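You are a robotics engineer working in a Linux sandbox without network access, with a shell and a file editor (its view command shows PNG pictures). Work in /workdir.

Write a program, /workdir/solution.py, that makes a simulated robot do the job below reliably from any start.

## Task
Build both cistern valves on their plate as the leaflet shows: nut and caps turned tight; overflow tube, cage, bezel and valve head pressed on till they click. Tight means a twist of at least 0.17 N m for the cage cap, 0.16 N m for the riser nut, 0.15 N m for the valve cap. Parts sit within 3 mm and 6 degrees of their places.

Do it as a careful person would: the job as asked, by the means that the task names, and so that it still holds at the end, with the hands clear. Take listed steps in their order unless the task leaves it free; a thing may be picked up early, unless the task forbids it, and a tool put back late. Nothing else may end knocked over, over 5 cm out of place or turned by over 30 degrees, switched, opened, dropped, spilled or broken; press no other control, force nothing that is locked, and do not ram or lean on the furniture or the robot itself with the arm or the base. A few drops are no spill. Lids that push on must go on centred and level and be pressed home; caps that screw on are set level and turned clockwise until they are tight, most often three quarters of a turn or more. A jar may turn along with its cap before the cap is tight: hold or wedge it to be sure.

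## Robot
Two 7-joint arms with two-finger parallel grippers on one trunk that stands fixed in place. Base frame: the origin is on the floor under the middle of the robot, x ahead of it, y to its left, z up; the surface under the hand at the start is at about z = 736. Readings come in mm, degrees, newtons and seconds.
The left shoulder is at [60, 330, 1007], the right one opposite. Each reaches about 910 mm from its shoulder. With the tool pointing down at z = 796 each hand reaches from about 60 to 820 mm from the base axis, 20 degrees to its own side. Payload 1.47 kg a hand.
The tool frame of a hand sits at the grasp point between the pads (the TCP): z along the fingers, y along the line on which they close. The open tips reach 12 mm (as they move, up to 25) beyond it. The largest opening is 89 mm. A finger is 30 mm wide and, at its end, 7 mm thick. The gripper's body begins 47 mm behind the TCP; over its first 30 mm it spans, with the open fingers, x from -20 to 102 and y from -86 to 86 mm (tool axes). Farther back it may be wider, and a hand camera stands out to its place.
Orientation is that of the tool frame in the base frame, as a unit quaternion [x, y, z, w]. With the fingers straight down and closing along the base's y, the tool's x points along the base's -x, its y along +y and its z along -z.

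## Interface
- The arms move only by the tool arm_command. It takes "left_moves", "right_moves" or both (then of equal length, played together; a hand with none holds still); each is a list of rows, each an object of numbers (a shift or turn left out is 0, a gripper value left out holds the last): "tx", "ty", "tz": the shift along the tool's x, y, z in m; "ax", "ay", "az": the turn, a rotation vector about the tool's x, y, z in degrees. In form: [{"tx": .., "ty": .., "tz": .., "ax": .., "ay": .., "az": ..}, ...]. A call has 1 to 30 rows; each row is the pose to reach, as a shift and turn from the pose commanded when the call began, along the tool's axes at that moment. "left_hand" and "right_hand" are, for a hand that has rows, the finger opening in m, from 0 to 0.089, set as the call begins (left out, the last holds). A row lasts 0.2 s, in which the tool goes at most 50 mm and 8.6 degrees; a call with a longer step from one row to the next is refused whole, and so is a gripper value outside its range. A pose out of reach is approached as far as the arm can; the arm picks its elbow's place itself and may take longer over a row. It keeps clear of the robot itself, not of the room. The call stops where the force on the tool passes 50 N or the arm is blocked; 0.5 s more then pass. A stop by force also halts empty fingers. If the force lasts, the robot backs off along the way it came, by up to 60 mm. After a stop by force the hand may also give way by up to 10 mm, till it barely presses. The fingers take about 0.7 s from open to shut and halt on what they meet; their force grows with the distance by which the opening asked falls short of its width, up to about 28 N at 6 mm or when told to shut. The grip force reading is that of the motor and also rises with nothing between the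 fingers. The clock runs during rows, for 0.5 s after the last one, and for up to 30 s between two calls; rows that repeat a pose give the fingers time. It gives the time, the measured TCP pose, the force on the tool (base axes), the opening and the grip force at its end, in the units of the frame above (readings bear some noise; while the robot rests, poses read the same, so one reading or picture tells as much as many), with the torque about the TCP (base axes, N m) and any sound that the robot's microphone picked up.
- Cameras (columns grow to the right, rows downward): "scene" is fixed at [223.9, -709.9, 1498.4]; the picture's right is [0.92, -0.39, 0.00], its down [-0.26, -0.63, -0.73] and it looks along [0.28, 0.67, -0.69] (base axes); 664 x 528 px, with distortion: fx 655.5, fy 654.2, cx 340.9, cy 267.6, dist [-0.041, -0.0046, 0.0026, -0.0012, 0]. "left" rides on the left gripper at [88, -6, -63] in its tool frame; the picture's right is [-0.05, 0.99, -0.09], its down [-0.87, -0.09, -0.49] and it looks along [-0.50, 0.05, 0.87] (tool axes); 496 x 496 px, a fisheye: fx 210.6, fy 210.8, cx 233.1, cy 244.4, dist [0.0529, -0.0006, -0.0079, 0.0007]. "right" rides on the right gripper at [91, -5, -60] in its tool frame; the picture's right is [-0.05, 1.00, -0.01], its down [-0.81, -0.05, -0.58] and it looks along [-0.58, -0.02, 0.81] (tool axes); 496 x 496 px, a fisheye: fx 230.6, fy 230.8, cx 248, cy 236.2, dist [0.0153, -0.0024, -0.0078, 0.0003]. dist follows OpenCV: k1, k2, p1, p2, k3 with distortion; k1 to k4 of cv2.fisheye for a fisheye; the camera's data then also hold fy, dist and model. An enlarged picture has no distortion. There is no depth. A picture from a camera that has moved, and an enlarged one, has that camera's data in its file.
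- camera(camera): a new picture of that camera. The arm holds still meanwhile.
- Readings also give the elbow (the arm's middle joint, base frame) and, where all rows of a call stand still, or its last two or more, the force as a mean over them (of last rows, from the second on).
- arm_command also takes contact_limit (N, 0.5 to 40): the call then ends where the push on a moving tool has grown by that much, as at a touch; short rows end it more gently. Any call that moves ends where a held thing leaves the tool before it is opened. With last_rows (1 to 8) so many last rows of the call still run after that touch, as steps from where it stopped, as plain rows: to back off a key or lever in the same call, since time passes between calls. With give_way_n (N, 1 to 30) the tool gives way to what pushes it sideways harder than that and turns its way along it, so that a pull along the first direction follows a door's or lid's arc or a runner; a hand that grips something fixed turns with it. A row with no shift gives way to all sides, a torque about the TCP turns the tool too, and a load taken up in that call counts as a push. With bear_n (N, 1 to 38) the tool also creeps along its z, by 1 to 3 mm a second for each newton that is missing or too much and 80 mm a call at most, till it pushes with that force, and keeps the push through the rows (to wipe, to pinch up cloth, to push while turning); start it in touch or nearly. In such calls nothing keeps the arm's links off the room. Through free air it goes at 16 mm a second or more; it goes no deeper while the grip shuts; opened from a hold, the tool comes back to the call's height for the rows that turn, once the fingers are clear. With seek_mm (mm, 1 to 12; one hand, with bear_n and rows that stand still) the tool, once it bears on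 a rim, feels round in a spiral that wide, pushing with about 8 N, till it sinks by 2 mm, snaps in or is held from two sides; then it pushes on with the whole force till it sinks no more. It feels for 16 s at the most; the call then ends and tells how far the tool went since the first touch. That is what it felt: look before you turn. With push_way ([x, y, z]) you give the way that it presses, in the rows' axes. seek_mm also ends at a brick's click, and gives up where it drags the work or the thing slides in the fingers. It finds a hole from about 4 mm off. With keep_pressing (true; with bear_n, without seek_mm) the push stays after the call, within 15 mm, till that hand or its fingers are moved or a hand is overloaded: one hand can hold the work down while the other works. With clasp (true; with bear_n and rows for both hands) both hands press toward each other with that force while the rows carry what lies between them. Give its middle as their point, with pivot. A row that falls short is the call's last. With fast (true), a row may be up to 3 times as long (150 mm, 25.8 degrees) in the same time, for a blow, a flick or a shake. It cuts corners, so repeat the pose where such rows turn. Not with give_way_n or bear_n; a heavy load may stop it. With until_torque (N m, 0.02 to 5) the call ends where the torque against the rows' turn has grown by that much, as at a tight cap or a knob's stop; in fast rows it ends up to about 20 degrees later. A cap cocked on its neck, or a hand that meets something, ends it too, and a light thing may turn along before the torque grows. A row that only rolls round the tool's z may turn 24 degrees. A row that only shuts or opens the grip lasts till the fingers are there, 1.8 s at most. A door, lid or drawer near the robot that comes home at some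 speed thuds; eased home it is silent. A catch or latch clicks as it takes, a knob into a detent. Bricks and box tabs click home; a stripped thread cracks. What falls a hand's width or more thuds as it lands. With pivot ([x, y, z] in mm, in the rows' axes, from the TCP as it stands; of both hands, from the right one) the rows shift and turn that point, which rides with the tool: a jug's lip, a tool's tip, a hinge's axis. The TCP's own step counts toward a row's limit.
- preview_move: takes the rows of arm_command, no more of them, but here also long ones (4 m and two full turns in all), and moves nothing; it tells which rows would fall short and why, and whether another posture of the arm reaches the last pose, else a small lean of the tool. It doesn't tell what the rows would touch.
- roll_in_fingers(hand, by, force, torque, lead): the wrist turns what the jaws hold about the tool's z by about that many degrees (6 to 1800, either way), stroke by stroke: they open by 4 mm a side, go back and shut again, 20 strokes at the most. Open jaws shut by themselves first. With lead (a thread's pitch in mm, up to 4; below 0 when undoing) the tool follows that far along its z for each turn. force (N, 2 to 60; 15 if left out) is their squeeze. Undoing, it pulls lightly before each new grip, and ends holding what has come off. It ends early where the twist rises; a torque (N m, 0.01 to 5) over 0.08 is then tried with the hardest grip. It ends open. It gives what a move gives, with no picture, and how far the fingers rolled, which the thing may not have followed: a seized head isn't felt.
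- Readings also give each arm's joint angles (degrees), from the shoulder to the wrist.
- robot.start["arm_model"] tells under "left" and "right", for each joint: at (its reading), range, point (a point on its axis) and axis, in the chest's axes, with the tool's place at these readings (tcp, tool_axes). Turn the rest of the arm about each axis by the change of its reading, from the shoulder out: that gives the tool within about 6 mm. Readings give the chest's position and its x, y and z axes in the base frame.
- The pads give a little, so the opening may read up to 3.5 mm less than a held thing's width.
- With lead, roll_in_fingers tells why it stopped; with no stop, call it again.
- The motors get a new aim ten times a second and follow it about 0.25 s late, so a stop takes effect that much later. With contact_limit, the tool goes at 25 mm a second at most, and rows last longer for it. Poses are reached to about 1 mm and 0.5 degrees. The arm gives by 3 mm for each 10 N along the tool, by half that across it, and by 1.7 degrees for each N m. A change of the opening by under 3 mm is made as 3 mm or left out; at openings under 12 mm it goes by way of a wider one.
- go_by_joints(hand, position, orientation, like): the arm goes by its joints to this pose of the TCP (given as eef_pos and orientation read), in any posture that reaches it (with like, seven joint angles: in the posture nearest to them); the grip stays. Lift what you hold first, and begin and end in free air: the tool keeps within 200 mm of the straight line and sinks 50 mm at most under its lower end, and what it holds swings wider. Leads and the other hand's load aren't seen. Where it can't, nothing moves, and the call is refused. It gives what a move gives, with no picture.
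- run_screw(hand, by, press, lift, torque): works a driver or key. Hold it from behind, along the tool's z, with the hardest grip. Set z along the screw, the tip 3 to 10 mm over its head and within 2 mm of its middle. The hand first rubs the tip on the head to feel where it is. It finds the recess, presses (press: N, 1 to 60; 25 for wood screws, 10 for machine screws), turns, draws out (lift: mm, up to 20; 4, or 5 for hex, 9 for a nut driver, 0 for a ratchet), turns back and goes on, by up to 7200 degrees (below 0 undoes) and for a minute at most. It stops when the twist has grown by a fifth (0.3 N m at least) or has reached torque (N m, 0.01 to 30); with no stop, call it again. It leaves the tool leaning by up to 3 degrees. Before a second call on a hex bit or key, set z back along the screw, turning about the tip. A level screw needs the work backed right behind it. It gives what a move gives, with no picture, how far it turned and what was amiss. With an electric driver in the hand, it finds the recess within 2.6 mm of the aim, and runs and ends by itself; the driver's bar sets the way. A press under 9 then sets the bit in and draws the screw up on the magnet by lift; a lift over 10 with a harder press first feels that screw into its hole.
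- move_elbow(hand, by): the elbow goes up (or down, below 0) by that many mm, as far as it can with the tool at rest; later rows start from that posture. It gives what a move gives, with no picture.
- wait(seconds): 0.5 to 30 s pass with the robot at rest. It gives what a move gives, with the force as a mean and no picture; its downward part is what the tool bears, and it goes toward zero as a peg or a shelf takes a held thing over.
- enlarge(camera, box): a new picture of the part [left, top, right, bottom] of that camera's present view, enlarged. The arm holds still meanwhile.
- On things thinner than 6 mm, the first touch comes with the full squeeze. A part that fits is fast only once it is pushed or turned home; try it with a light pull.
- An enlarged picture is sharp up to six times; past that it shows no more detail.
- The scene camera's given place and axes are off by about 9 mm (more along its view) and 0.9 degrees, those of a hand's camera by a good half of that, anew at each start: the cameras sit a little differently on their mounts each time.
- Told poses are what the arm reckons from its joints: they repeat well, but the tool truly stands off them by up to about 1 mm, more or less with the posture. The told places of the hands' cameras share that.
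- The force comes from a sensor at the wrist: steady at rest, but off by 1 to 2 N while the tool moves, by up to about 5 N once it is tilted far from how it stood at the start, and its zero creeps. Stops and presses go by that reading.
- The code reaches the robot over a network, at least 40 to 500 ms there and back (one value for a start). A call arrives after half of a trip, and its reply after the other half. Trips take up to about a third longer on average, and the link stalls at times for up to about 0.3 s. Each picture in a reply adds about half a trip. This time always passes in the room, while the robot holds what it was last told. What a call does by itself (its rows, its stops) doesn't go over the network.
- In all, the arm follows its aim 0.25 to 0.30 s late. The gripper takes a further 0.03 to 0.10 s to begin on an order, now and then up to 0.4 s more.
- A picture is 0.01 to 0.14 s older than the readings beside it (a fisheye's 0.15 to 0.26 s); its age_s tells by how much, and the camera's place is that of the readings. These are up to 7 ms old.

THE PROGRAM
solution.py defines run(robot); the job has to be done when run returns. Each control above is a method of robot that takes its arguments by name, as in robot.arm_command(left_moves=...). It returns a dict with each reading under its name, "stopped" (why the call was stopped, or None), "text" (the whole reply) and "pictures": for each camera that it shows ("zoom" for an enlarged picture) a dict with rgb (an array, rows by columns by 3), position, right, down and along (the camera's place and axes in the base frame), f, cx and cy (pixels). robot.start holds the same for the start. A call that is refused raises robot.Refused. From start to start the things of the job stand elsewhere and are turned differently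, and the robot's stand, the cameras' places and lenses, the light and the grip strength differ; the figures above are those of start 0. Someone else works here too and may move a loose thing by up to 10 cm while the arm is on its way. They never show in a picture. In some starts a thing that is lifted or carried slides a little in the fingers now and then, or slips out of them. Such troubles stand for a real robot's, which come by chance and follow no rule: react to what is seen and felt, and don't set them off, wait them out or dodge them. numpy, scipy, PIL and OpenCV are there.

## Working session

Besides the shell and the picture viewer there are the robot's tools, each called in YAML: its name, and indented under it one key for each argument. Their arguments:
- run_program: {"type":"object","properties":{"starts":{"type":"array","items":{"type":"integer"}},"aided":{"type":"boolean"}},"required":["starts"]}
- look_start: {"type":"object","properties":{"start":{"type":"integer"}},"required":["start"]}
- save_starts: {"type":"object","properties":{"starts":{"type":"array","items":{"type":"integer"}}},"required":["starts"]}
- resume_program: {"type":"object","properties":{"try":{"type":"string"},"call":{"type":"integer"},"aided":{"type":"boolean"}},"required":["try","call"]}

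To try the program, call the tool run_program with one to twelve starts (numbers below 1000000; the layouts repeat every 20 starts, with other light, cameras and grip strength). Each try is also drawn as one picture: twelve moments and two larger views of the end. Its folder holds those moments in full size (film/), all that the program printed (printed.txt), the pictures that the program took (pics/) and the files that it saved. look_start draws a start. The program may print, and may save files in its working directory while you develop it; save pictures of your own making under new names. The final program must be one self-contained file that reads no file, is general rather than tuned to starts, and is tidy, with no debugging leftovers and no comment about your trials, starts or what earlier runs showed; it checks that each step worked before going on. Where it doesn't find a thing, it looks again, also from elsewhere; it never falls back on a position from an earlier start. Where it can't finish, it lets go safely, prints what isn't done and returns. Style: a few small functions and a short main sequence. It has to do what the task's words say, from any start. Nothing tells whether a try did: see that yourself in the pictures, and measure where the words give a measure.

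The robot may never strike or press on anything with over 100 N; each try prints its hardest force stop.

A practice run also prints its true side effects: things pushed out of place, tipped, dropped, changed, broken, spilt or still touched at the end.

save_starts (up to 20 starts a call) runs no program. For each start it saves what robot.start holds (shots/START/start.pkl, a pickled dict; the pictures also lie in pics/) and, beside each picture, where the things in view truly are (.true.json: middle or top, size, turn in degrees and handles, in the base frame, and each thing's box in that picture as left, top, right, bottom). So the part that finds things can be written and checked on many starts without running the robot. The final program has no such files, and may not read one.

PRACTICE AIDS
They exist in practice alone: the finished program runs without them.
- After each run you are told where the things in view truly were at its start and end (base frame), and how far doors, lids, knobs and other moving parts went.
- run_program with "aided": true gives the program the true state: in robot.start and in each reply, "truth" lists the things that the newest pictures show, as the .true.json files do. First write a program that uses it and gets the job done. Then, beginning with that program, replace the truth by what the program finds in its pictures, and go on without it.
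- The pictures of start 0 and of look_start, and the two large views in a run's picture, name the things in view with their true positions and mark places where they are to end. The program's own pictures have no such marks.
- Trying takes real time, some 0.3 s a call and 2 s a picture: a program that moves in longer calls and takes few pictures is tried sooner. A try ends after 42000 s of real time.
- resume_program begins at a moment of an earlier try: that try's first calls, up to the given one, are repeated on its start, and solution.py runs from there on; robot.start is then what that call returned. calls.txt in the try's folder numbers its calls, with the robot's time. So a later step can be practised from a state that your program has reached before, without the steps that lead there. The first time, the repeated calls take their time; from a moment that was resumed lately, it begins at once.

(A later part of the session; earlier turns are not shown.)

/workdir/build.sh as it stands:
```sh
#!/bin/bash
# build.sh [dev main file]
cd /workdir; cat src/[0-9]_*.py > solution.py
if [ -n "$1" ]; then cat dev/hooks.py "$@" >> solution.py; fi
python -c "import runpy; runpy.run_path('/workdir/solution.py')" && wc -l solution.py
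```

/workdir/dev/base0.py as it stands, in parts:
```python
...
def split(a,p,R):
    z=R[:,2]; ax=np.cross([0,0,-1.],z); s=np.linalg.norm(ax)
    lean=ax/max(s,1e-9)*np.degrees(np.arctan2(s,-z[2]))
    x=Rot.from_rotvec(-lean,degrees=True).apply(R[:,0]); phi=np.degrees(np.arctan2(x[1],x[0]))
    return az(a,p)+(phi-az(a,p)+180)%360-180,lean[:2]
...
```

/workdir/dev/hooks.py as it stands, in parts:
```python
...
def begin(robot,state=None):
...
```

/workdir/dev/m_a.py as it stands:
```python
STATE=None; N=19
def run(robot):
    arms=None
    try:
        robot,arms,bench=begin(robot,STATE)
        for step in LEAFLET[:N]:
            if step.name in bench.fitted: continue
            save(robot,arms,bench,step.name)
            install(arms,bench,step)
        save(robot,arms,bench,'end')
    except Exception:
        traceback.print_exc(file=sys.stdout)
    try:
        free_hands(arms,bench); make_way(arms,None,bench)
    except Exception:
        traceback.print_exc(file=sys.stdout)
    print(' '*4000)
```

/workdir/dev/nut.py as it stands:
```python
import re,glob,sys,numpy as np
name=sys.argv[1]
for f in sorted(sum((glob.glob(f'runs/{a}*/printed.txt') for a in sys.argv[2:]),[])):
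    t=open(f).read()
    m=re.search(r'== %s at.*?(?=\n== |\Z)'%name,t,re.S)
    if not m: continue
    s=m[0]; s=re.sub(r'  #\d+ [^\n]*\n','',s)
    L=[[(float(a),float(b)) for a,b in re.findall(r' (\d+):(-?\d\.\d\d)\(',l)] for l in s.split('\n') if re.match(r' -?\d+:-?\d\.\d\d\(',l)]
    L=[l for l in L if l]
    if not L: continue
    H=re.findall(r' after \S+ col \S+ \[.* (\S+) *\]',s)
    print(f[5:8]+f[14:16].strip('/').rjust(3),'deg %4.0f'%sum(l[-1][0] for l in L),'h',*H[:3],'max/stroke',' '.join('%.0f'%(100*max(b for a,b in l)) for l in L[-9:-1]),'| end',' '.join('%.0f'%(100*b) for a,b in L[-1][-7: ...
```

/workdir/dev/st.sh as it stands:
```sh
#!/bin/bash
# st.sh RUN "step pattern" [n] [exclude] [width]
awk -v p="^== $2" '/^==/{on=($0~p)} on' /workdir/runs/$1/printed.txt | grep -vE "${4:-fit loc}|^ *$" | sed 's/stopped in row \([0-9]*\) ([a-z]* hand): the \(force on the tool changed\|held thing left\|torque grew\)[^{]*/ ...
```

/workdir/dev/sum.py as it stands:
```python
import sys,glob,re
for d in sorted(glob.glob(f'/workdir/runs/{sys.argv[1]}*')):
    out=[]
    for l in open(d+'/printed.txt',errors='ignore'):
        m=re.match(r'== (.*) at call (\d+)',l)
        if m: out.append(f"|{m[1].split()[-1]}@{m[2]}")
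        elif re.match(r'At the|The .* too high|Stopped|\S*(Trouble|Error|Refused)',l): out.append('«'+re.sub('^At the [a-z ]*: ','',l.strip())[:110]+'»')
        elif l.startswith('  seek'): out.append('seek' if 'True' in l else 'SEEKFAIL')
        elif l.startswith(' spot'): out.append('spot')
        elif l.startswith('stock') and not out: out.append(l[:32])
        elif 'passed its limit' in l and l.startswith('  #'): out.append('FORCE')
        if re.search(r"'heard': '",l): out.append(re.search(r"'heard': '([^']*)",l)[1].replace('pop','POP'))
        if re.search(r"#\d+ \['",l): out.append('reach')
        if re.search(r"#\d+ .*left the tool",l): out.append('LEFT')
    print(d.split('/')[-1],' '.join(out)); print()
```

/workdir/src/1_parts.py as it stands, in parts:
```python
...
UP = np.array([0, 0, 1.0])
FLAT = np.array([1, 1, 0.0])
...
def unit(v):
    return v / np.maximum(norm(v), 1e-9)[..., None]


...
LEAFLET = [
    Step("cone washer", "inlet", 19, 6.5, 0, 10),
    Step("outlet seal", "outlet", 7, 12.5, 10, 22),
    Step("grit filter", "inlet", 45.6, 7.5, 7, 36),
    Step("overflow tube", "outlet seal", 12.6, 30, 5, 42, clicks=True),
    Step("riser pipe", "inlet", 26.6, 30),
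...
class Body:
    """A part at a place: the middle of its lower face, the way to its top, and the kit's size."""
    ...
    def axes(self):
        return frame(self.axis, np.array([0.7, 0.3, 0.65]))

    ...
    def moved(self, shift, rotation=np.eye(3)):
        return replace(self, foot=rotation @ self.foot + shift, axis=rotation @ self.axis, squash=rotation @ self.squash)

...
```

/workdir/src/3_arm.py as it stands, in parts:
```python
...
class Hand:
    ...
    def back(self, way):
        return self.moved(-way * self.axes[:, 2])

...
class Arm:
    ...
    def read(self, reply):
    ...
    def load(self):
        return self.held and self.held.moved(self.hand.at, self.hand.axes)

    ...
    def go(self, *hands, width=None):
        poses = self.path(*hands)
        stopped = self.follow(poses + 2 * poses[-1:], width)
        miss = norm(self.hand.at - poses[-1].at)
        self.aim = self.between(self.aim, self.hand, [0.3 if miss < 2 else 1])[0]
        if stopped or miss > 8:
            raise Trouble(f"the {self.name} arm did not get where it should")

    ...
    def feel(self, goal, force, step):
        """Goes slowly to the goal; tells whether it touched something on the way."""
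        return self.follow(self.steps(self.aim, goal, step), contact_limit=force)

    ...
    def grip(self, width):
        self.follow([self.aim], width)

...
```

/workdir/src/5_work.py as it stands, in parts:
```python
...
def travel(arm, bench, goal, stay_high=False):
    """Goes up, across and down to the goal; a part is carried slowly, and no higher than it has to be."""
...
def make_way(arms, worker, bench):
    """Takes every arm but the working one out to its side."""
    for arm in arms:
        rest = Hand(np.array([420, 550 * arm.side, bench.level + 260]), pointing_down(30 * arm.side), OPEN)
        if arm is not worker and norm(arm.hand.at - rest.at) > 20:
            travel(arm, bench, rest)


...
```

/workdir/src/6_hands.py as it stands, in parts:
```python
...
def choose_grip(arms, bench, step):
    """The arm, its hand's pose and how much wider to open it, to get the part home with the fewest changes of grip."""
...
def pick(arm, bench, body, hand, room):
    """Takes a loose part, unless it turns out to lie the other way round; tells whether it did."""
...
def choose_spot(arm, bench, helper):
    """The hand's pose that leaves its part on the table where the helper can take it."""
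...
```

resume_program:
  try: "061_start25"
  call: 124
  aided: true

```text
start 25: the program ran to its end; ended at 787 s after 328 calls; force stops 0; side effects: none; picture: runs/066_start25/film.png
truly, at the start (base frame, mm): outlet seal middle [533.0, 129.0, 752.0], turned -153.0 degrees; half flush float middle [397.0, 85.0, 756.0], turned 148.0 degrees; float spacer middle [541.0, 370.0, 752.0], turned -80.0 degrees; full flush float middle [375.0, -247.0, 752.0], turned 143.0 degrees; ring button middle [492.0, 261.0, 755.0], turned 78.0 degrees; centre button middle [732.0, 258.0, 757.0], turned 27.0 degrees; cone washer middle [336.0, -113.0, 747.0], turned 177.0 degrees; grit filter middle [641.0, -75.0, 754.0], turned 11.0 degrees; riser pipe middle [378.0, 0.0, 791.0], turned 64.0 degrees; float stop middle [394.0, -303.0, 750.0], turned 3.0 degrees; fill float middle [459.0, -252.0, 765.0], turned -107.0 degrees; diaphragm middle [368.0, -520.0, 751.0], turned -155.0 degrees; overflow tube middle [644.0, -188.0, 761.0], turned -21.0 degrees; valve cage middle [611.0, 259.0, 779.0], turned 96.0 degrees; cage cap middle [617.0, -454.0, 756.0], turned 152.0 degrees; button bezel middle [341.0, 240.0, 758.0], turned 8.0 degrees
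truly, at the end (base frame, mm): outlet seal middle [533.0, 129.0, 752.0], turned -153.0 degrees; half flush float middle [397.0, 85.0, 756.0], turned 148.0 degrees; float spacer middle [541.0, 370.0, 752.0], turned -80.0 degrees; full flush float middle [375.0, -247.0, 752.0], turned 143.0 degrees; ring button middle [492.0, 261.0, 755.0], turned 78.0 degrees; centre button middle [732.0, 258.0, 757.0], turned 27.0 degrees; cone washer middle [433.0, -678.0, 747.0], turned 54.0 degrees; grit filter middle [641.0, -75.0, 754.0], turned 11.0 degrees; riser pipe middle [378.0, 0.0, 791.0], turned 64.0 degrees; float stop middle [394.0, -303.0, 750.0], turned 3.0 degrees; fill float middle [459.0, -252.0, 765.0], turned -107.0 degrees; diaphragm middle [368.0, -520.0, 751.0], turned -155.0 degrees; overflow tube middle [644.0, -188.0, 761.0], turned -21.0 degrees; valve cage middle [611.0, 259.0, 779.0], turned 96.0 degrees; cage cap middle [617.0, -454.0, 756.0], turned 152.0 degrees; button bezel middle [341.0, 240.0, 758.0], turned 8.0 degrees
```

```bash
cd /workdir && grep -v "^stock\|^  fit \[\|_hand'\|lower\|press" runs/066*/printed.txt | cut -c1-170 | head -90
```

```text
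 grip right [ 335.87 -109.47  770.78] [-32.04 -18.5   81.36] w 31.0 14
  fit loc [130, 127] 0.80 cone washer [ 337.72 -112.07  739.61] ax[ 0. -0.] s1.078 [-0.93  2.21 -0.18]
  measure cone washer right 0.80 col 0.3 [ 0.39  2.37 -0.18]
  close cone washer 31.0 -1.8
  close cone washer 31.0 -2.5
 spot [ 409.34 -639.73  751.5 ] [ 25.08 -68.69  61.62]
  #140 ['right: row 13 (row 13: joint 3, 5 at its end (1 is at the shoulder); short by 25.0 mm and 9.0 degrees)'] [130.5, -25.9, -172.7, 60.5, -176.5, -90.9, 173.6]
  #141 untwist right [-36.1, -4.9, -5.0, 96.7, -0.6, 88.1, 0.5] None
  #144 250s arm_ r {'contact_limit': 3} 22 [406.9, -639.7, 771.6] F [-0.9, 0.2, 0.5] M [-0.01, 0.0, -0.07] w 28.5 0.6 stopped in row 18 (right hand): the force on the too
 TRUE cone washer [418.0, -635.0, 747.0] yaw 140.0 tilt 180 levels [-6.41  1.01]
FOUND cone washer [ 420.28 -634.9   747.3 ] ax[ 0. -0. -1.] s1.078
 grip right [ 423.06 -639.72  770.14] [ 32.04  18.5  -19.53] w 31.0 22
  fit loc [169, 166] 0.80 cone washer [ 420.4  -634.84  747.49] ax[ 0. -0. -1.] s1.078 [0.11 0.06 0.19]
  fit loc [169, 166] 0.57 cone washer [ 420.38 -634.9   739.28] ax[0. 0.] s1.078 [ 0.1  -0.    0.12]
  measure cone washer right 0.80 col 0.7 [-0.13  0.01  0.19]
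  close cone washer 31.0 -2.2
  fit loc [174] 0.84 cone washer [ 420.19 -635.03  777.86] ax[-0. -0. -1.] s1.078 [ 0.   -0.07  0.17]
  LOAD cone washer right 0.84 [0.03 0.06 0.17]
  held [ 9.29  0.03 22.22] [34.59  0.12] [([2.2, -0.0, -3.2], 180)] q [-71.3, 48.4, 36.2, 84.2, -12.6, 90.2, 27.2]
 spot [ 361.87 -663.46  751.38] [ 24.74 -68.53  68.  ]
  #177 305s arm_ r {'contact_limit': 3} 22 [359.7, -663.3, 771.5] F [-0.7, 0.0, 0.5] M [0.0, 0.02, -0.04] w 28.8 1.5 stopped in row 18 (right hand): the force on the tool
 grip right [ 384.54 -655.07  766.04] [ 0.   -0.   -4.95] w 31.0 22
  #182 untwist right [-47.0, -5.1, 2.0, 96.9, 0.3, 88.0, -0.6] None
  fit loc [188, 185] 0.06 cone washer [ 384.41 -654.91  738.89] ax[-0.  0.] s1.078 [-0.13  0.16 -0.23]
  fit loc [188, 185] 0.06 cone washer [ 384.49 -655.07  747.18] ax[-0. -0. -1.] s1.078 [-0.05 -0.   -0.09]
  measure cone washer right 0.06 col 2.1 [-0.01 -0.21 -0.23]
At the cone washer: the cone washer is not where it was.
 grip right [ 411.88 -644.41  770.08] [23.78 28.34  1.78] w 31.0 22
  fit loc [210, 207] 0.80 cone washer [ 407.44 -641.32  747.69] ax[-0. -0. -1.] s1.078 [-0.18 -0.48  0.46]
  fit loc [210, 207] 0.58 cone washer [ 407.14 -641.06  739.83] ax[ 0. -0.] s1.078 [-0.48 -0.23  0.74]
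  measure cone washer right 0.80 col 0.6 [0.49 0.15 0.46]
  close cone washer 31.0 -3.5
  close cone washer 31.0 -2.2
  fit loc [217] 0.80 cone washer [ 407.47 -641.49  777.2 ] ax[-0. -0. -1.] s1.078 [ 0.   -0.01 -0.29]
  LOAD cone washer right 0.80 [ 0.    0.   -0.29]
  held [ 9.81  0.   21.75] [34.48  0.25] [([2.5, 0.5, -2.9], 180)] q [-42.1, 42.3, 0.6, 84.1, -1.1, 90.5, -1.1]
 spot [ 386.17 -687.42  750.69] [ 24.97 -68.6   67.82]
  #220 384s arm_ r {'contact_limit': 3} 22 [383.8, -687.8, 771.2] F [-0.5, -0.1, 0.2] M [0.02, -0.02, -0.02] w 28.8 1.5 stopped in row 18 (right hand): the force on the t
 grip right [ 408.38 -679.68  766.04] [ 0.    0.   35.11] w 31.0 22
  fit loc [228, 225] 0.06 cone washer [ 408.53 -679.83  738.99] ax[ 0. -0.] s1.078 [ 0.16 -0.15 -0.13]
  fit loc [228, 225] 0.05 cone washer [ 408.26 -679.74  747.35] ax[ 0. -0. -1.] s1.078 [-0.12 -0.05  0.08]
  measure cone washer right 0.06 col 2.5 [ 0.13  0.18 -0.13]
At the cone washer: the cone washer is not where it was.
 grip right [ 443.54 -689.07  770.11] [-6.42 36.44 53.11] w 31.0 22
  fit loc [250, 247] 0.82 cone washer [ 438.33 -690.28  747.7 ] ax[-0. -0. -1.] s1.078 [ 0.26 -0.25  0.43]
  fit loc [250, 247] 0.59 cone washer [ 437.88 -690.62  739.82] ax[0. 0.] s1.078 [-0.18 -0.59  0.7 ]
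  measure cone washer right 0.82 col 0.4 [0.3  0.2  0.43]
  close cone washer 31.0 -2.2
  fit loc [255] 0.76 cone washer [ 437.27 -689.38  777.67] ax[ 0.  0. -1.] s1.078 [-0.08  0.16 -0.13]
  LOAD cone washer right 0.76 [-0.17 -0.05 -0.13]
  held [ 8.54 -0.17 22.61] [34.5   0.05] [([2.3, -0.4, -3.4], 180)] q [-51.4, 46.4, 26.4, 82.7, -39.8, 89.4, -24.1]
 spot [ 387.93 -716.2   752.16] [ 36.73 -63.07  79.82]
  #258 452s arm_ r {'contact_limit': 3} 22 [386.2, -715.7, 771.3] F [-0.4, -0.1, 0.7] M [-0.02, 0.06, -0.02] w 28.8 2.4 stopped in row 17 (right hand): the force on the t
 grip right [ 409.34 -703.5   766.04] [ 0.   -0.   -3.09] w 31.0 22
  fit loc [266, 263] 0.10 cone washer [ 409.61 -703.23  739.12] ax[-0. -0.] s1.078 [ 0.27  0.27 -0.01]
  fit loc [266, 263] 0.09 cone washer [ 409.41 -703.22  747.13] ax[ 0.  0. -1.] s1.078 [ 0.07  0.28 -0.13]
  measure cone washer right 0.10 col 2.2 [-0.38 -0.02 -0.01]
At the cone washer: the cone washer is not where it was.
  fit loc [269] 0.61 cone washer [ 511.69 -136.68  767.64] ax[ 0.1  -0.06] s1.078 [-0.02  0.27 -4.04]
 after 0.61 col 7.7 [-0.02  0.27 -4.04] right cone washer hid 0.35
 grip right [ 429.22 -693.12  770.07] [ 37.     0.   -45.48] w 31.0 22
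  fit loc [291, 288] 0.80 cone washer [ 429.77 -687.93  747.92] ax[ 0.  0. -1.] s1.078 [ 0.55 -0.38  0.7 ]
  fit loc [291, 288] 0.51 cone washer [ 429.73 -687.39  739.48] ax[0. 0.] s1.078 [0.51 0.17 0.4 ]
  measure cone washer right 0.80 col 0.2 [-0.54  0.4   0.7 ]
  close cone washer 31.0 -2.2
  fit loc [300] 0.83 cone washer [ 429.85 -687.75  777.82] ax[-0. -0. -1.] s1.078 [ 0.22  0.01 -0.09]
  LOAD cone washer right 0.83 [-0.22 -0.   -0.09]
  held [ 8.8  -0.22 22.11] [34.6  0.3] [([2.8, 0.2, -3.2], 180)] q [-70.8, 46.8, 23.2, 81.9, 6.2, 83.2, 37.7]
 spot [ 388.31 -716.06  751.82] [ 36.51 -63.04  80.19]
  #304 531s arm_ r {'contact_limit': 3} 22 [385.8, -715.9, 771.0] F [-0.4, 0.1, 0.9] M [-0.01, 0.06, -0.05] w 28.8 1.1 stopped in row 19 (right hand): the force on the to
 grip right [ 408.56 -703.85  766.04] [  0.  -0. -43.] w 31.0 22
  fit loc [312, 309] 0.08 cone washer [ 408.75 -703.67  739.19] ax[0. 0.] s1.078 [0.18 0.18 0.06]
  fit loc [312, 309] 0.09 cone washer [ 408.72 -703.73  747.4 ] ax[ 0.  0. -1.] s1.078 [0.15 0.12 0.14]
  measure cone washer right 0.08 col 2.2 [-0.19 -0.18  0.06]
At the cone washer: the cone washer is not where it was.
  fit loc [315] 0.59 cone washer [ 512.   -137.24  767.57] ax[0.24 0.49] s1.078 [ 0.3  -0.29 -4.12]
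 after 0.59 col 7.7 [ 0.3  -0.29 -4.12] right cone washer hid 0.27
 grip right [ 423.16 -681.97  770.12] [ 36.44   6.42 -35.9 ] w 31.0 22
  fit loc [337, 334] 0.79 cone washer [ 422.47 -676.52  747.76] ax[ 0. -0. -1.] s1.078 [ 0.28 -0.03  0.49]
  fit loc [337, 334] 0.61 cone washer [ 422.44 -676.48  739.97] ax[ 0. -0.] s1.078 [0.25 0.02 0.83]
  measure cone washer right 0.79 col 0.4 [-0.26  0.09  0.49]
  close cone washer 31.0 -2.5
  fit loc [342] 0.84 cone washer [ 422.47 -676.64  777.58] ax[ 0. -0. -1.] s1.078 [ 0.08 -0.05 -0.18]
  LOAD cone washer right 0.84 [-0.07  0.06 -0.18]
  held [ 9.72 -0.07 22.37] [34.62 -0.06] [([2.5, 0.4, -3.5], 180)] q [-58.3, 45.0, 8.7, 80.6, 11.2, 87.7, 25.8]
 spot [ 385.65 -687.66  751.03] [ 24.9  -68.44  67.65]
  #345 608s arm_ r {'contact_limit': 3} 22 [383.0, -688.1, 771.3] F [-0.7, -0.5, -0.6] M [0.05, -0.11, 0.02] w 28.5 1.6 stopped in row 18 (right hand): the force on the t
 grip right [ 408.06 -679.69  766.04] [ 0.    0.   75.13] w 31.0 22
  fit loc [353, 350] 0.13 cone washer [ 412.5  -688.77  739.59] ax[0. 0.] s1.078 [ 4.44 -9.08  0.47]
  fit loc [353, 350] 0.12 cone washer [ 412.32 -688.73  747.81] ax[ 0.  0. -1.] s1.078 [ 4.26 -9.04  0.54]
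```

```bash
cd /workdir && grep -n "^17[4-9]\|^18[01]" runs/066_start25/calls.txt; cat > dev/m_y.py <<'E'
def run(robot):
    def T(r): print([(x['centre'],x.get('tilt'),x.get('yaw')) for x in r.get('truth') or [] if x['name']=='cone washer'],r['right_eef_pos'],r['right_grip_width'],r['right_force'])
    T(robot.camera(camera='right')|robot.wait(seconds=.5)|{'truth':robot.camera(camera='right').get('truth')})
    T(robot.arm_command(right_moves=[{}],right_hand=.040))
    T(robot.arm_command(right_moves=[{}]*3))
    T(robot.arm_command(right_moves=[{'tz':-.04}]*3))
E
./build.sh dev/m_y.py
```

```text
174:174 293.9 s enlarge
175:175 299.2 s arm_command
176:176 300.7 s arm_command
177:177 305.1 s arm_command
178:178 306.4 s arm_command
179:179 308.1 s arm_command
180:180 312.7 s arm_command
181:181 316.0 s arm_command
1740 solution.py
```

resume_program:
  try: "066_start25"
  call: 177
  aided: true

```text
start 25: the program ran to its end; ended at 312 s after 6 calls; force stops 0; side effects: none; picture: runs/067_start25/film.png
truly, at the start (base frame, mm): outlet seal middle [533.0, 129.0, 752.0], turned -153.0 degrees; half flush float middle [397.0, 85.0, 756.0], turned 148.0 degrees; float spacer middle [541.0, 370.0, 752.0], turned -80.0 degrees; full flush float middle [375.0, -247.0, 752.0], turned 143.0 degrees; ring button middle [492.0, 261.0, 755.0], turned 78.0 degrees; centre button middle [732.0, 258.0, 757.0], turned 27.0 degrees; cone washer middle [336.0, -113.0, 747.0], turned 177.0 degrees; grit filter middle [641.0, -75.0, 754.0], turned 11.0 degrees; riser pipe middle [378.0, 0.0, 791.0], turned 64.0 degrees; float stop middle [394.0, -303.0, 750.0], turned 3.0 degrees; fill float middle [459.0, -252.0, 765.0], turned -107.0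 degrees; diaphragm middle [368.0, -520.0, 751.0], turned -155.0 degrees; overflow tube middle [644.0, -188.0, 761.0], turned -21.0 degrees; valve cage middle [611.0, 259.0, 779.0], turned 96.0 degrees; cage cap middle [617.0, -454.0, 756.0], turned 152.0 degrees; button bezel middle [341.0, 240.0, 758.0], turned 8.0 degrees
truly, at the end (base frame, mm): outlet seal middle [533.0, 129.0, 752.0], turned -153.0 degrees; half flush float middle [397.0, 85.0, 756.0], turned 148.0 degrees; float spacer middle [541.0, 370.0, 752.0], turned -80.0 degrees; full flush float middle [375.0, -247.0, 752.0], turned 143.0 degrees; ring button middle [492.0, 261.0, 755.0], turned 78.0 degrees; centre button middle [732.0, 258.0, 757.0], turned 27.0 degrees; cone washer middle [371.0, -662.0, 747.0], turned 12.0 degrees; grit filter middle [641.0, -75.0, 754.0], turned 11.0 degrees; riser pipe middle [378.0, 0.0, 791.0], turned 64.0 degrees; float stop middle [394.0, -303.0, 750.0], turned 3.0 degrees; fill float middle [459.0, -252.0, 765.0], turned -107.0 degrees; diaphragm middle [368.0, -520.0, 751.0], turned -155.0 degrees; overflow tube middle [644.0, -188.0, 761.0], turned -21.0 degrees; valve cage middle [611.0, 259.0, 779.0], turned 96.0 degrees; cage cap middle [617.0, -454.0, 756.0], turned 152.0 degrees; button bezel middle [341.0, 240.0, 758.0], turned 8.0 degrees
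[([386.0, -654.0, 776.0], 70, -26.0)] [359.5, -663.6, 771.6] 28.8 [-0.5, -0.2, 0.1]
[([371.0, -662.0, 747.0], 0, 12.0)] [359.6, -663.8, 771.6] 39.5 [-0.6, -0.1, -0.2]
[([371.0, -662.0, 747.0], 0, 12.0)] [359.7, -663.8, 771.6] 39.5 [-0.7, -0.2, 0.0]
[([371.0, -662.0, 747.0], 0, 12.0)] [324.0, -676.9, 783.1] 39.5 [-0.7, -0.3, -0.3]
```

```bash
cd /workdir && cat runs/067*/printed.txt | cut -c1-200; ls runs/067*/pics
```

```text
[([386.0, -654.0, 776.0], 70, -26.0)] [359.5, -663.6, 771.6] 28.8 [-0.5, -0.2, 0.1]
[([371.0, -662.0, 747.0], 0, 12.0)] [359.6, -663.8, 771.6] 39.5 [-0.6, -0.1, -0.2]
[([371.0, -662.0, 747.0], 0, 12.0)] [359.7, -663.8, 771.6] 39.5 [-0.7, -0.2, 0.0]
[([371.0, -662.0, 747.0], 0, 12.0)] [324.0, -676.9, 783.1] 39.5 [-0.7, -0.3, -0.3]
213_right.json
213_right.png
215_right.json
215_right.png
```

```bash
cd /workdir && cat > dev/m_x.py <<'E'
STATE='/workdir/runs/061_start25/state124.pkl'
def run(robot):
    try:
        robot,arms,bench=begin(robot,STATE)
        step=LEAFLET[0]; G=globals(); m=measure; G['sees_load']=lambda arm:True
        def T():
            r=robot.camera(camera=arm.name)
            return next((np.array(x['centre']),x.get('tilt')) for x in r['truth'] if x['name']==step.name)
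        real=bench.loose[step.name]; k=0
        for i in range(16):
            inv=not real.upright
            bench.loose[step.name]=b=real if inv else real.reversed
            arm,hand,room=choose_grip(arms,bench,step); make_way(arms,arm,bench)
            G['measure']=m if inv else lambda arm,bench,body,hover: m(arm,bench,body.reversed,hover).reversed
            pick(arm,bench,b,hand,room)
            hand = choose_spot(arm, bench, arm)
            hand = hand.moved(max(0, bench.level - hand.lowest) * UP)
            travel(arm, bench, hand.moved(14 * UP))
            arm.feel(hand.moved(-8 * UP), 3, 1)
            p,t=T(); off=arm.load.middle-p; k+=inv; by=(11,5,30)[k%3]
            arm.held=None; arm.grip(arm.hand.width+by); arm.go(arm.aim.back(75))
            p2,t2=T(); print('RES',inv,by,t,t2,(p2-p)@unit(hand.axes[:,2]*FLAT))
            real=Body(step.name,(p2+off)*FLAT+bench.level*UP,UP,bench.scale)
            if t2>90: real=real.reversed
    except Exception:
        traceback.print_exc(file=sys.stdout)
    print(' '*4000)
E
./build.sh dev/m_x.py
```

```text
1761 solution.py
```

resume_program:
  try: "061_start25"
  call: 124
  aided: true

```text
start 25: the program ran to its end; ended at 274 s after 38 calls; force stops 0; side effects: none; picture: runs/068_start25/film.png
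truly, at the start (base frame, mm): outlet seal middle [533.0, 129.0, 752.0], turned -153.0 degrees; half flush float middle [397.0, 85.0, 756.0], turned 148.0 degrees; float spacer middle [541.0, 370.0, 752.0], turned -80.0 degrees; full flush float middle [375.0, -247.0, 752.0], turned 143.0 degrees; ring button middle [492.0, 261.0, 755.0], turned 78.0 degrees; centre button middle [732.0, 258.0, 757.0], turned 27.0 degrees; cone washer middle [336.0, -113.0, 747.0], turned 177.0 degrees; grit filter middle [641.0, -75.0, 754.0], turned 11.0 degrees; riser pipe middle [378.0, 0.0, 791.0], turned 64.0 degrees; float stop middle [394.0, -303.0, 750.0], turned 3.0 degrees; fill float middle [459.0, -252.0, 765.0], turned -107.0 degrees; diaphragm middle [368.0, -520.0, 751.0], turned -155.0 degrees; overflow tube middle [644.0, -188.0, 761.0], turned -21.0 degrees; valve cage middle [611.0, 259.0, 779.0], turned 96.0 degrees; cage cap middle [617.0, -454.0, 756.0], turned 152.0 degrees; button bezel middle [341.0, 240.0, 758.0], turned 8.0 degrees
truly, at the end (base frame, mm): outlet seal middle [533.0, 129.0, 752.0], turned -153.0 degrees; half flush float middle [397.0, 85.0, 756.0], turned 148.0 degrees; float spacer middle [541.0, 370.0, 752.0], turned -80.0 degrees; full flush float middle [375.0, -247.0, 752.0], turned 143.0 degrees; ring button middle [492.0, 261.0, 755.0], turned 78.0 degrees; centre button middle [732.0, 258.0, 757.0], turned 27.0 degrees; cone washer middle [338.0, -114.0, 747.0], turned -179.0 degrees; grit filter middle [641.0, -75.0, 754.0], turned 11.0 degrees; riser pipe middle [378.0, 0.0, 791.0], turned 64.0 degrees; float stop middle [394.0, -303.0, 750.0], turned 3.0 degrees; fill float middle [459.0, -252.0, 765.0], turned -107.0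 degrees; diaphragm middle [368.0, -520.0, 751.0], turned -155.0 degrees; overflow tube middle [644.0, -188.0, 761.0], turned -21.0 degrees; valve cage middle [611.0, 259.0, 779.0], turned 96.0 degrees; cage cap middle [617.0, -454.0, 756.0], turned 152.0 degrees; button bezel middle [341.0, 240.0, 758.0], turned 8.0 degrees
```

```bash
cd /workdir && grep "RES\|Error\|Trouble" runs/068*/printed.txt | cut -c1-170 | head -90
```

```text
RES False 11 0 0 0.0
    raise Trouble(f"the {body.name} is not where it was")
<run_path>.Trouble: the cone washer is not where it was
```

```bash
cd /workdir && sed -i 's/off=arm.load.middle-p;/off=np.array([2,0,0]);/' dev/m_x.py && ./build.sh dev/m_x.py; grep "close" runs/068*/printed.txt
```

```text
1761 solution.py
  close cone washer 31.0 -3.5
  close cone washer 31.0 -4.5
  close cone washer 31.0 -2.5
```

resume_program:
  try: "061_start25"
  call: 124
  aided: true

```text
start 25: the program ran to its end; ended at 541 s after 182 calls; force stops 0; side effects: fill washer on the floor; picture: runs/069_start25/film.png
truly, at the start (base frame, mm): outlet seal middle [533.0, 129.0, 752.0], turned -153.0 degrees; half flush float middle [397.0, 85.0, 756.0], turned 148.0 degrees; float spacer middle [541.0, 370.0, 752.0], turned -80.0 degrees; full flush float middle [375.0, -247.0, 752.0], turned 143.0 degrees; ring button middle [492.0, 261.0, 755.0], turned 78.0 degrees; centre button middle [732.0, 258.0, 757.0], turned 27.0 degrees; cone washer middle [336.0, -113.0, 747.0], turned 177.0 degrees; grit filter middle [641.0, -75.0, 754.0], turned 11.0 degrees; riser pipe middle [378.0, 0.0, 791.0], turned 64.0 degrees; float stop middle [394.0, -303.0, 750.0], turned 3.0 degrees; fill float middle [459.0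, -252.0, 765.0], turned -107.0 degrees; diaphragm middle [368.0, -520.0, 751.0], turned -155.0 degrees; overflow tube middle [644.0, -188.0, 761.0], turned -21.0 degrees; valve cage middle [611.0, 259.0, 779.0], turned 96.0 degrees; cage cap middle [617.0, -454.0, 756.0], turned 152.0 degrees; button bezel middle [341.0, 240.0, 758.0], turned 8.0 degrees
truly, at the end (base frame, mm): outlet seal middle [533.0, 129.0, 752.0], turned -153.0 degrees; half flush float middle [397.0, 85.0, 756.0], turned 148.0 degrees; float spacer middle [541.0, 370.0, 752.0], turned -80.0 degrees; full flush float middle [375.0, -247.0, 752.0], turned 143.0 degrees; ring button middle [492.0, 261.0, 755.0], turned 78.0 degrees; centre button middle [732.0, 258.0, 757.0], turned 27.0 degrees; cone washer middle [598.0, -852.0, 7.0], turned 90.0 degrees; grit filter middle [641.0, -75.0, 754.0], turned 11.0 degrees; riser pipe middle [378.0, 0.0, 791.0], turned 64.0 degrees; float stop middle [394.0, -303.0, 750.0], turned 3.0 degrees; fill float middle [459.0, -252.0, 765.0], turned -107.0 degrees; diaphragm middle [368.0, -520.0, 751.0], turned -155.0 degrees; overflow tube middle [644.0, -188.0, 761.0], turned -21.0 degrees; valve cage middle [611.0, 259.0, 779.0], turned 96.0 degrees; cage cap middle [617.0, -454.0, 756.0], turned 152.0 degrees; button bezel middle [341.0, 240.0, 758.0], turned 8.0 degrees
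```

```bash
cd /workdir && grep "RES\|Error\|Trouble" runs/069*/printed.txt | cut -c1-170 | head -90
```

```text
RES False 11 110 180 -15.806014550662427
RES True 5 70 0 -14.865761809574717
RES False 5 110 180 -15.767534260907283
RES True 30 70 0 -17.088880472082607
RES False 30 110 180 -16.27856533111359
RES True 11 180 180 0.0
RES True 5 70 180 22.138494963130267
RES True 30 70 165 135.70821711604867
    raise Trouble(f"the {body.name} is not where it was")
<run_path>.Trouble: the cone washer is not where it was
```

```bash
cd /workdir && sed -i 's/step=LEAFLET\[0\]/step=LEAFLET[1]/; s/range(16)/range(8)/' dev/m_x.py && ./build.sh dev/m_x.py
```

```text
1761 solution.py
```

resume_program:
  try: "061_start25"
  call: 124
  aided: true

```text
start 25: the program ran to its end; ended at 530 s after 161 calls; force stops 0; side effects: none; picture: runs/070_start25/film.png
truly, at the start (base frame, mm): outlet seal middle [533.0, 129.0, 752.0], turned -153.0 degrees; half flush float middle [397.0, 85.0, 756.0], turned 148.0 degrees; float spacer middle [541.0, 370.0, 752.0], turned -80.0 degrees; full flush float middle [375.0, -247.0, 752.0], turned 143.0 degrees; ring button middle [492.0, 261.0, 755.0], turned 78.0 degrees; centre button middle [732.0, 258.0, 757.0], turned 27.0 degrees; cone washer middle [336.0, -113.0, 747.0], turned 177.0 degrees; grit filter middle [641.0, -75.0, 754.0], turned 11.0 degrees; riser pipe middle [378.0, 0.0, 791.0], turned 64.0 degrees; float stop middle [394.0, -303.0, 750.0], turned 3.0 degrees; fill float middle [459.0, -252.0, 765.0], turned -107.0 degrees; diaphragm middle [368.0, -520.0, 751.0], turned -155.0 degrees; overflow tube middle [644.0, -188.0, 761.0], turned -21.0 degrees; valve cage middle [611.0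, 259.0, 779.0], turned 96.0 degrees; cage cap middle [617.0, -454.0, 756.0], turned 152.0 degrees; button bezel middle [341.0, 240.0, 758.0], turned 8.0 degrees
truly, at the end (base frame, mm): outlet seal middle [444.0, 554.0, 752.0], turned -78.0 degrees; half flush float middle [397.0, 85.0, 756.0], turned 148.0 degrees; float spacer middle [541.0, 370.0, 752.0], turned -80.0 degrees; full flush float middle [375.0, -247.0, 752.0], turned 143.0 degrees; ring button middle [492.0, 261.0, 755.0], turned 78.0 degrees; centre button middle [732.0, 258.0, 757.0], turned 27.0 degrees; cone washer middle [336.0, -113.0, 747.0], turned 177.0 degrees; grit filter middle [641.0, -75.0, 754.0], turned 11.0 degrees; riser pipe middle [378.0, 0.0, 791.0], turned 64.0 degrees; float stop middle [394.0, -303.0, 750.0], turned 3.0 degrees; fill float middle [459.0, -252.0, 765.0], turned -107.0 degrees; diaphragm middle [368.0, -520.0, 751.0], turned -155.0 degrees; overflow tube middle [644.0, -188.0, 761.0], turned -21.0 degrees; valve cage middle [611.0, 259.0, 779.0], turned 96.0 degrees; cage cap middle [617.0, -454.0, 756.0], turned 152.0 degrees; button bezel middle [341.0, 240.0, 758.0], turned 8.0 degrees
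```

```bash
cd /workdir && grep "RES\|Error\|Trouble\|close" runs/070*/printed.txt | cut -c1-170 | head -40
```

```text
  close outlet seal 59.8 -7.8
RES False 11 0 0 0.0
  close outlet seal 59.8 -7.3
RES False 11 0 0 0.0
  close outlet seal 59.8 -7.3
RES False 11 0 0 0.0
  close outlet seal 59.8 -7.3
RES False 11 0 0 0.0
  close outlet seal 59.8 -7.3
RES False 11 110 180 -22.678157937254422
  close outlet seal 59.8 -7.3
RES True 5 70 0 -29.13016886442796
  close outlet seal 59.8 -9.3
RES False 5 0 0 0.0
  close outlet seal 59.8 -7.3
RES False 5 0 0 0.0
```

```bash
cd /workdir && ./build.sh dev/m_a.py
```

```text
1751 solution.py
```

run_program:
  starts: [24]
  aided: true

```text
start 24: the program ran to its end; ended at 2157 s after 1662 calls; force stops 1, the hardest at 50 N; side effects: none; picture: runs/071_start24/film.png
truly, at the start (base frame, mm): outlet seal middle [400.0, 506.0, 754.0], turned 1.0 degrees; half flush float middle [344.0, 292.0, 758.0], turned -88.0 degrees; float spacer middle [301.0, 353.0, 754.0], turned 126.0 degrees; full flush float middle [550.0, 504.0, 754.0], turned -102.0 degrees; ring button middle [598.0, 378.0, 757.0], turned -110.0 degrees; centre button middle [410.0, 54.0, 759.0], turned -160.0 degrees; cone washer middle [312.0, -98.0, 749.0], turned -9.0 degrees; grit filter middle [420.0, 12.0, 756.0], turned -165.0 degrees; riser pipe middle [405.0, -268.0, 790.0], turned -152.0 degrees; float stop middle [320.0, -202.0, 752.0], turned 81.0 degrees; fill float middle [650.0, -284.0, 765.0], turned 108.0 degrees; diaphragm middle [351.0, -4.0, 753.0], turned -46.0 degrees; overflow tube middle [367.0, 139.0, 762.0], turned 156.0 degrees; valve cage middle [459.0, 361.0, 778.0], turned -88.0 degrees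; cage cap middle [714.0, 505.0, 757.0], turned 72.0 degrees; button bezel middle [593.0, 101.0, 760.0], turned 35.0 degrees
truly, at the end (base frame, mm): outlet seal middle [492.0, 99.0, 771.0], turned -90.0 degrees; half flush float middle [492.0, 99.0, 809.0], turned -88.0 degrees; float spacer middle [492.0, 99.0, 830.0], turned 112.0 degrees; full flush float middle [492.0, 99.0, 847.0], turned -146.0 degrees; ring button middle [492.0, 99.0, 909.0], turned 171.0 degrees; centre button middle [492.0, 99.0, 911.0], turned -55.0 degrees; cone washer middle [489.0, -23.0, 778.0], turned -2.0 degrees; grit filter middle [489.0, -24.0, 811.0], turned -165.0 degrees; riser pipe middle [489.0, -24.0, 826.0], turned -122.0 degrees; float stop middle [489.0, -23.0, 796.0], turned 94.0 degrees; fill float middle [489.0, -23.0, 822.0], turned -178.0 degrees; diaphragm middle [489.0, -24.0, 884.0], turned -78.0 degrees; overflow tube middle [492.0, 99.0, 820.0], turned -84.0 degrees; valve cage middle [491.0, 100.0, 823.0], turned 15.0 degrees; cage cap middle [491.0, 100.0, 882.0], turned -69.0 degrees; button bezel middle [491.0, 100.0, 899.0], turned 5.0 degrees
```

```bash
cd /workdir && python dev/sum.py 071; grep -h "TRUE\| after" runs/071*/printed.txt | cut -c1-130
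```

```text
071_start24 stock 19 level 740.1 scale 0.988 |washer@125 |seal@189 FORCE |filter@242 |tube@296 spot seek snap |pipe@365 |float@415 |nut@465 |spacer@827 |stop@874 |float@912 |float@956 |cage@1003 spot LEFT snap LEFT |head@1111 snap |cap@1160 seek |diaphragm@1297 |bezel@1343 snap |cap@1395 |button@1583 |button@1623 |end@1660

 after 0.78 col 0.4 [-0.07  0.71 -0.39] right cone washer hid 0.31
 TRUE cone washer [489.0, -24.0, 778.0] yaw -2.0 tilt 0 levels [24.28 32.37]
 after 0.78 col 0.5 [ 0.4  -0.25 -1.28] left outlet seal hid 0.12
 TRUE outlet seal [492.0, 99.0, 771.0] yaw -89.0 tilt 0 levels [13.14 30.35]
 after 0.74 col 0.8 [-0.08  0.04 -0.92] left grit filter hid 0.35
 TRUE grit filter [489.0, -24.0, 811.0] yaw -165.0 tilt 1 levels [51.61 72.86]
 after 0.85 col 0.3 [-0.4   1.45 -1.06] left overflow tube hid 0.10
 TRUE overflow tube [492.0, 99.0, 820.0] yaw -83.0 tilt 0 levels [ 18.2  122.46]
 after 0.82 col 0.8 [-0.02 -0.44 -0.01] right riser pipe hid 0.07
 TRUE riser pipe [489.0, -24.0, 826.0] yaw -122.0 tilt 0 levels [ 32.37 122.46]
 after 0.81 col 0.5 [ 0.62 -0.95 -0.53] left half flush float hid 0.10
 TRUE half flush float [492.0, 98.0, 809.0] yaw -88.0 tilt 0 levels [47.56 71.85]
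 after 0.73 col 0.3 [ 0.25  0.27 10.74] right riser nut hid 0.15
 after 0.72 col 0.3 [0.23 0.31 0.45] right riser nut hid 0.16
 after 0.81 col 1.5 [-0.48 -0.71  0.13] left float spacer hid 0.17
 TRUE float spacer [491.0, 99.0, 830.0] yaw 111.0 tilt 0 levels [71.85 89.06]
 after 0.72 col 1.0 [-0.   -0.87 -0.36] right float stop hid 0.11
 TRUE float stop [489.0, -24.0, 796.0] yaw 94.0 tilt 0 levels [39.46 53.63]
 after 0.82 col 1.1 [ 0.47 -0.69 -0.6 ] left full flush float hid 0.11
 TRUE full flush float [492.0, 98.0, 847.0] yaw -147.0 tilt 0 levels [ 89.06 106.26]
 after 0.78 col 0.3 [ 0.51 -0.37 -0.28] right fill float hid 0.11
 TRUE fill float [490.0, -23.0, 822.0] yaw -177.0 tilt 0 levels [53.63 93.1 ]
 after 0.73 col 0.4 [-0.03 -0.12  1.22] left valve cage hid 0.28
 TRUE valve cage [491.0, 100.0, 824.0] yaw 15.0 tilt 0 levels [ 16.18 133.59]
 after 0.72 col 0.8 [-0.44  0.19  0.24] left valve head hid 0.18
 after 0.84 col 0.2 [-0.02  0.46  3.61] left cage cap hid 0.14
 TRUE cage cap [491.0, 100.0, 886.0] yaw -18.0 tilt 0 levels [125.49 149.78]
 after 0.85 col 0.9 [-0.04  0.52 -0.51] left cage cap hid 0.12
 TRUE cage cap [491.0, 100.0, 882.0] yaw -69.0 tilt 0 levels [121.44 145.74]
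 after 0.80 col 0.6 [-0.24 -0.1  -0.2 ] right diaphragm hid 0.09
 TRUE diaphragm [488.0, -23.0, 884.0] yaw -77.0 tilt 0 levels [127.52 142.7 ]
 after 0.82 col 0.5 [-0.06  0.37 -1.21] left button bezel hid 0.13
 TRUE button bezel [491.0, 100.0, 899.0] yaw 5.0 tilt 0 levels [135.61 164.97]
 after 0.79 col 0.6 [ 0.52 -0.36  5.35] right valve cap hid 0.16
 after 0.78 col 0.7 [ 0.5  -0.07  1.31] left valve cap hid 0.11
 after 0.81 col 1.4 [-0.34 -0.39 -0.54] left ring button hid 0.22
 TRUE ring button [491.0, 99.0, 909.0] yaw 176.0 tilt 0 levels [149.78 172.05]
 after 0.63 col 0.4 [ 0.07 -0.18 -0.6 ] left centre button hid 0.14
 TRUE centre button [492.0, 99.0, 911.0] yaw -55.0 tilt 0 levels [149.78 176.1 ]
```

```bash
cd /workdir && dev/st.sh 071_start24 "outlet seal" 40 "fit " 200; python dev/nut.py "valve cap" 071; python dev/nut.py "riser nut" 071; python dev/nut.py "cage cap" 071
```

```text
== outlet seal at call 189 234s
 grip left [404.17 506.52 769.52] [0. 0. 32.85] w 28.2 22
 measure outlet seal left 0.59 col 0.6 [-1.46 -1.72 0.63]
 #200 258s arm_ l {'contact_limit': 3} 11 [401.8 506.3 762.0] F [-0.5 0.1 0.3] M [0.01 -0.04 0.01] w 77.3 0.1 row9 force on the tool changed 
 press #202 [2. 751.31] 756.2:5(1) 756.4:1(0) drift [0.8 -0.4]
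 TOUCH outlet seal left -0.92 table -0.21
 #204 262s arm_ l {'left_hand': 0.0204} 1 [402.0 505.7 774.5] F [-0.2 0.1 -0.1] M [-0.01 -0.03 0.0] w 22.8 5.0 
 close outlet seal 28.2 -5.4
 LOAD outlet seal left 0.71 [0.29 0.08 -0.39]
 held [0.19 0.29 29.36] [0.07 0.14] [([0.4 0.3 -6.7] 0)]
 measure outlet left 0.76 [-1.23 0.11 -0.37]
 LOAD outlet seal left 0.73 [-0.05 -0.04 -0.24]
 held [0.16 0.24 29.6] [-0.12 0.29] [([0.7 -0.2 -6.2] 0)]
 #224 285s arm_ l {'contact_limit': 3} 2 [492.5 99.4 796.3] F [-0.1 0.0 0.0] M [0.0 0.0 0.01] w 29.2 0.9 row2 force on the tool changed 
 lower #224 [-4. 9.04 -0.84 10.] 12.5<0.4> 11.5<0.9> 10.5<0.7> 10.5<0.6> 9.5<0.6>0(1) 8.5<0.8> 7.2<0.3> 5.7<0.4> 5.4<0.8> 3.3<0.4> end [0.29 0.28]
 #230 290s arm_ l {} 1 [492.1 99.7 791.8] F [-1.7 1.0 2.0] M [0.02 0.0 0.01] w 20.7 1.6 stopped in row 1 (left hand): the force on the tool passed its limit at 50 
 press #237 [22. 783.35] 790.5:4(1) 789.5:5(0) 787.2:4(0) 786.0:2(2) 785.9:11(2) 786.2:2(2) 786.2:5(3) 786.1:8(4) 785.9:11(4) 785.9:15(4) 785.8:19(4) 785.8:24(6) 786.0:1(2) drift [0.6 0.2]
 put_on outlet seal [0.9 -0.15 -1.35] low -4.0 rise 9.0
 after 0.78 col 0.5 [0.4 -0.25 -1.28] left outlet seal hid 0.12
 TRUE outlet seal [492.0 99.0 771.0] yaw -89.0 tilt 0 levels [13.14 30.35]
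071 24 deg  788 h 5.35 1.31 max/stroke 2 3 3 3 3 3 4 4 | end 2 3 -1 3 4 17 46
071 24 deg 2002 h 10.74 0.45 max/stroke 12 11 18 17 20 21 26 26 | end 5 10 11 38
071 24 deg  772 h 3.61 -0.51 max/stroke 5 6 4 5 | end 24 28 30 33 32 32 41
```

```bash
cd /workdir && python - <<'E'
import glob,re
n=0
for d in sorted(glob.glob('runs/0[4-7]*')):
    st=''
    try: L=open(d+'/printed.txt',errors='ignore').read().split('\n')
    except: continue
    for l in L:
        if l.startswith('=='):
            st=l[3:20]; n+='seal' in l
        if 'passed its limit' in l: print(d[5:],st,re.sub(r'\s+',' ',l)[:200])
print(n)
E
for r in 060_start35 060_start27 060_start31 057_start3; do dev/st.sh $r "outlet seal" 40 "fit " 220 | grep "close\|lower\|press\|contact" | tail -4; done
```

```text
052_start5   #215 272s arm_ r {} 4 [515.0, -4.4, 914.7] F [-1.9, -2.5, 5.0] M [0.01, 0.19, 0.02] w 33.5 0.6 stopped in row 3 (right hand): the force on the tool passed its limit at 85 {'stops so far': '1, the har
054_start11 riser nut at call  #718 1044s arm_ r {} 2 [620.3, -155.1, 816.5] F [1.0, 1.2, 0.1] M [-0.09, -0.12, 0.01] w 39.6 27.1 stopped in row 2 (right hand): the force on the tool passed its limit at 56 {'stops so far': '1, the
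063_start25   #297 438s arm_ r {} 4 [504.2, -138.8, 826.6] F [-2.0, -1.3, 2.9] M [0.15, -0.09, -0.01] w 26.8 6.5 stopped in row 3 (right hand): the force on the tool passed its limit at 68 
071_start24 outlet seal at ca  #230 290s arm_ l {} 1 [492.1, 99.7, 791.8] F [-1.7, 1.0, 2.0] M [0.02, 0.0, 0.01] w 20.7 1.6 stopped in row 1 (left hand): the force on the tool passed its limit at 50 
40
 close outlet seal 29.0 -7.4
 #303 432s arm_ l {'contact_limit': 3} 2 [611.8 152.1 799.8] F [0.5 0.4 0.3] M [0.01 0.02 0.02] w 21.6 1.9 row2 force on the tool changed 
 lower #303 [-4. 9.32 -0.87 10.] 13.3<0.5> 12.2<0.8> 10.7<0.3> 9.7<0.2> 8.9<0.8> 7.6<0.9> 7.8<0.6> 6.8<0.5> 6.3<0.3>1(1) 3.9<0.9>0(1) end [0.82 0.46]
 press #316 [22. 784.52] 792.4:3(1) 791.6:5(1) 791.1:5(0) 789.0:5(0) 787.2:6(1) 786.4:7(0) 786.4:9(1) 786.4:12(2) 786.3:15(2) 786.3:19(4) 786.3:21(5) 786.3:23(5) 786.5:1(1) drift [-0.8 -0.2]
 #228 300s arm_ l {'contact_limit': 3} 1 [510.5 -20.8 787.3] F [0.8 0.2 1.3] M [0.03 0.01 0.0] w 23.2 1.7 row1 held thing left 
 #230 302s arm_ l {'contact_limit': 3} 2 [510.0 -22.0 784.1] F [1.6 -0.5 -0.8] M [0.0 -0.03 0.0] w 23.6 2.0 row2 force on the tool changed 
 lower #230 [-4. 9.91 -0.92 10.] 12.8<0.7> 11.8<0.6> 10.9<0.3> 10.7<0.3> 9.5<0.6> 8.3<0.6> 7.1<0.5> 7.1<0.3>2(2) 4.0<1.1>0(2) end [0.05 1.07]
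 press #243 [22. 784.75] 792.8:1(2) 792.6:6(2) 791.9:7(1) 790.2:8(1) 788.5:6(1) 787.0:8(1) 786.9:12(2) 786.8:15(2) 786.8:18(3) 786.8:21(3) 786.8:24(4) 787.3:0(1) drift [-0.9 0.9]
 #222 275s arm_ r {'contact_limit': 3} 1 [637.1 -28.3 788.8] F [0.0 0.4 -0.8] M [-0.06 -0.01 0.01] w 22.1 2.3 row1 held thing left 
 #226 279s arm_ r {'contact_limit': 3} 2 [637.3 -27.5 787.5] F [0.8 -0.2 -0.3] M [-0.02 -0.05 0.01] w 21.6 1.5 row2 force on the tool changed 
 lower #226 [-4. 9.34 -0.87 10.] 12.1<0.1> 11.9<0.1> 11.2<0.2> 10.3<0.6> 8.9<0.3> 7.9<0.3> 6.8<0.8>-1(0) 6.8<0.7>0(2) 6.6<0.5>1(2) 5.5<0.0>0(1) end [-0. 0.]
 press #239 [22. 783.99] 793.4:2(2) 793.2:4(1) 791.7:4(1) 791.6:8(2) 790.9:9(1) 789.5:10(1) 787.6:10(0) 786.5:10(0) 786.5:14(1) 786.5:16(2) 786.4:19(2) 786.4:22(5) 786.7:0(2) drift [-0.6 0.5]
 close outlet seal 30.2 -7.5
 #231 402s arm_ l {'contact_limit': 3} 2 [465.2 131.3 782.8] F [0.5 -0.3 0.0] M [0.0 0.0 -0.02] w 22.7 1.8 row2 force on the tool changed 
 lower #231 [-4. 9.68 -0.9 10.] 12.4<0.3> 11.3<1.0> 10.3<0.1> 9.2<0.2> 9.4<0.2> 8.3<0.1> 7.2<0.3> 6.9<0.2>2(0) 6.3<0.4>2(0) 3.8<0.4>0(1) end [0.4 -0.01]
 press #241 [22. 783.89] 791.8:3(1) 790.5:5(0) 788.4:4(0) 786.9:5(0) 786.6:8(1) 786.5:12(2) 786.5:15(3) 786.5:19(3) 786.5:22(4) 786.7:1(0) drift [-0.1 -0.3]
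```

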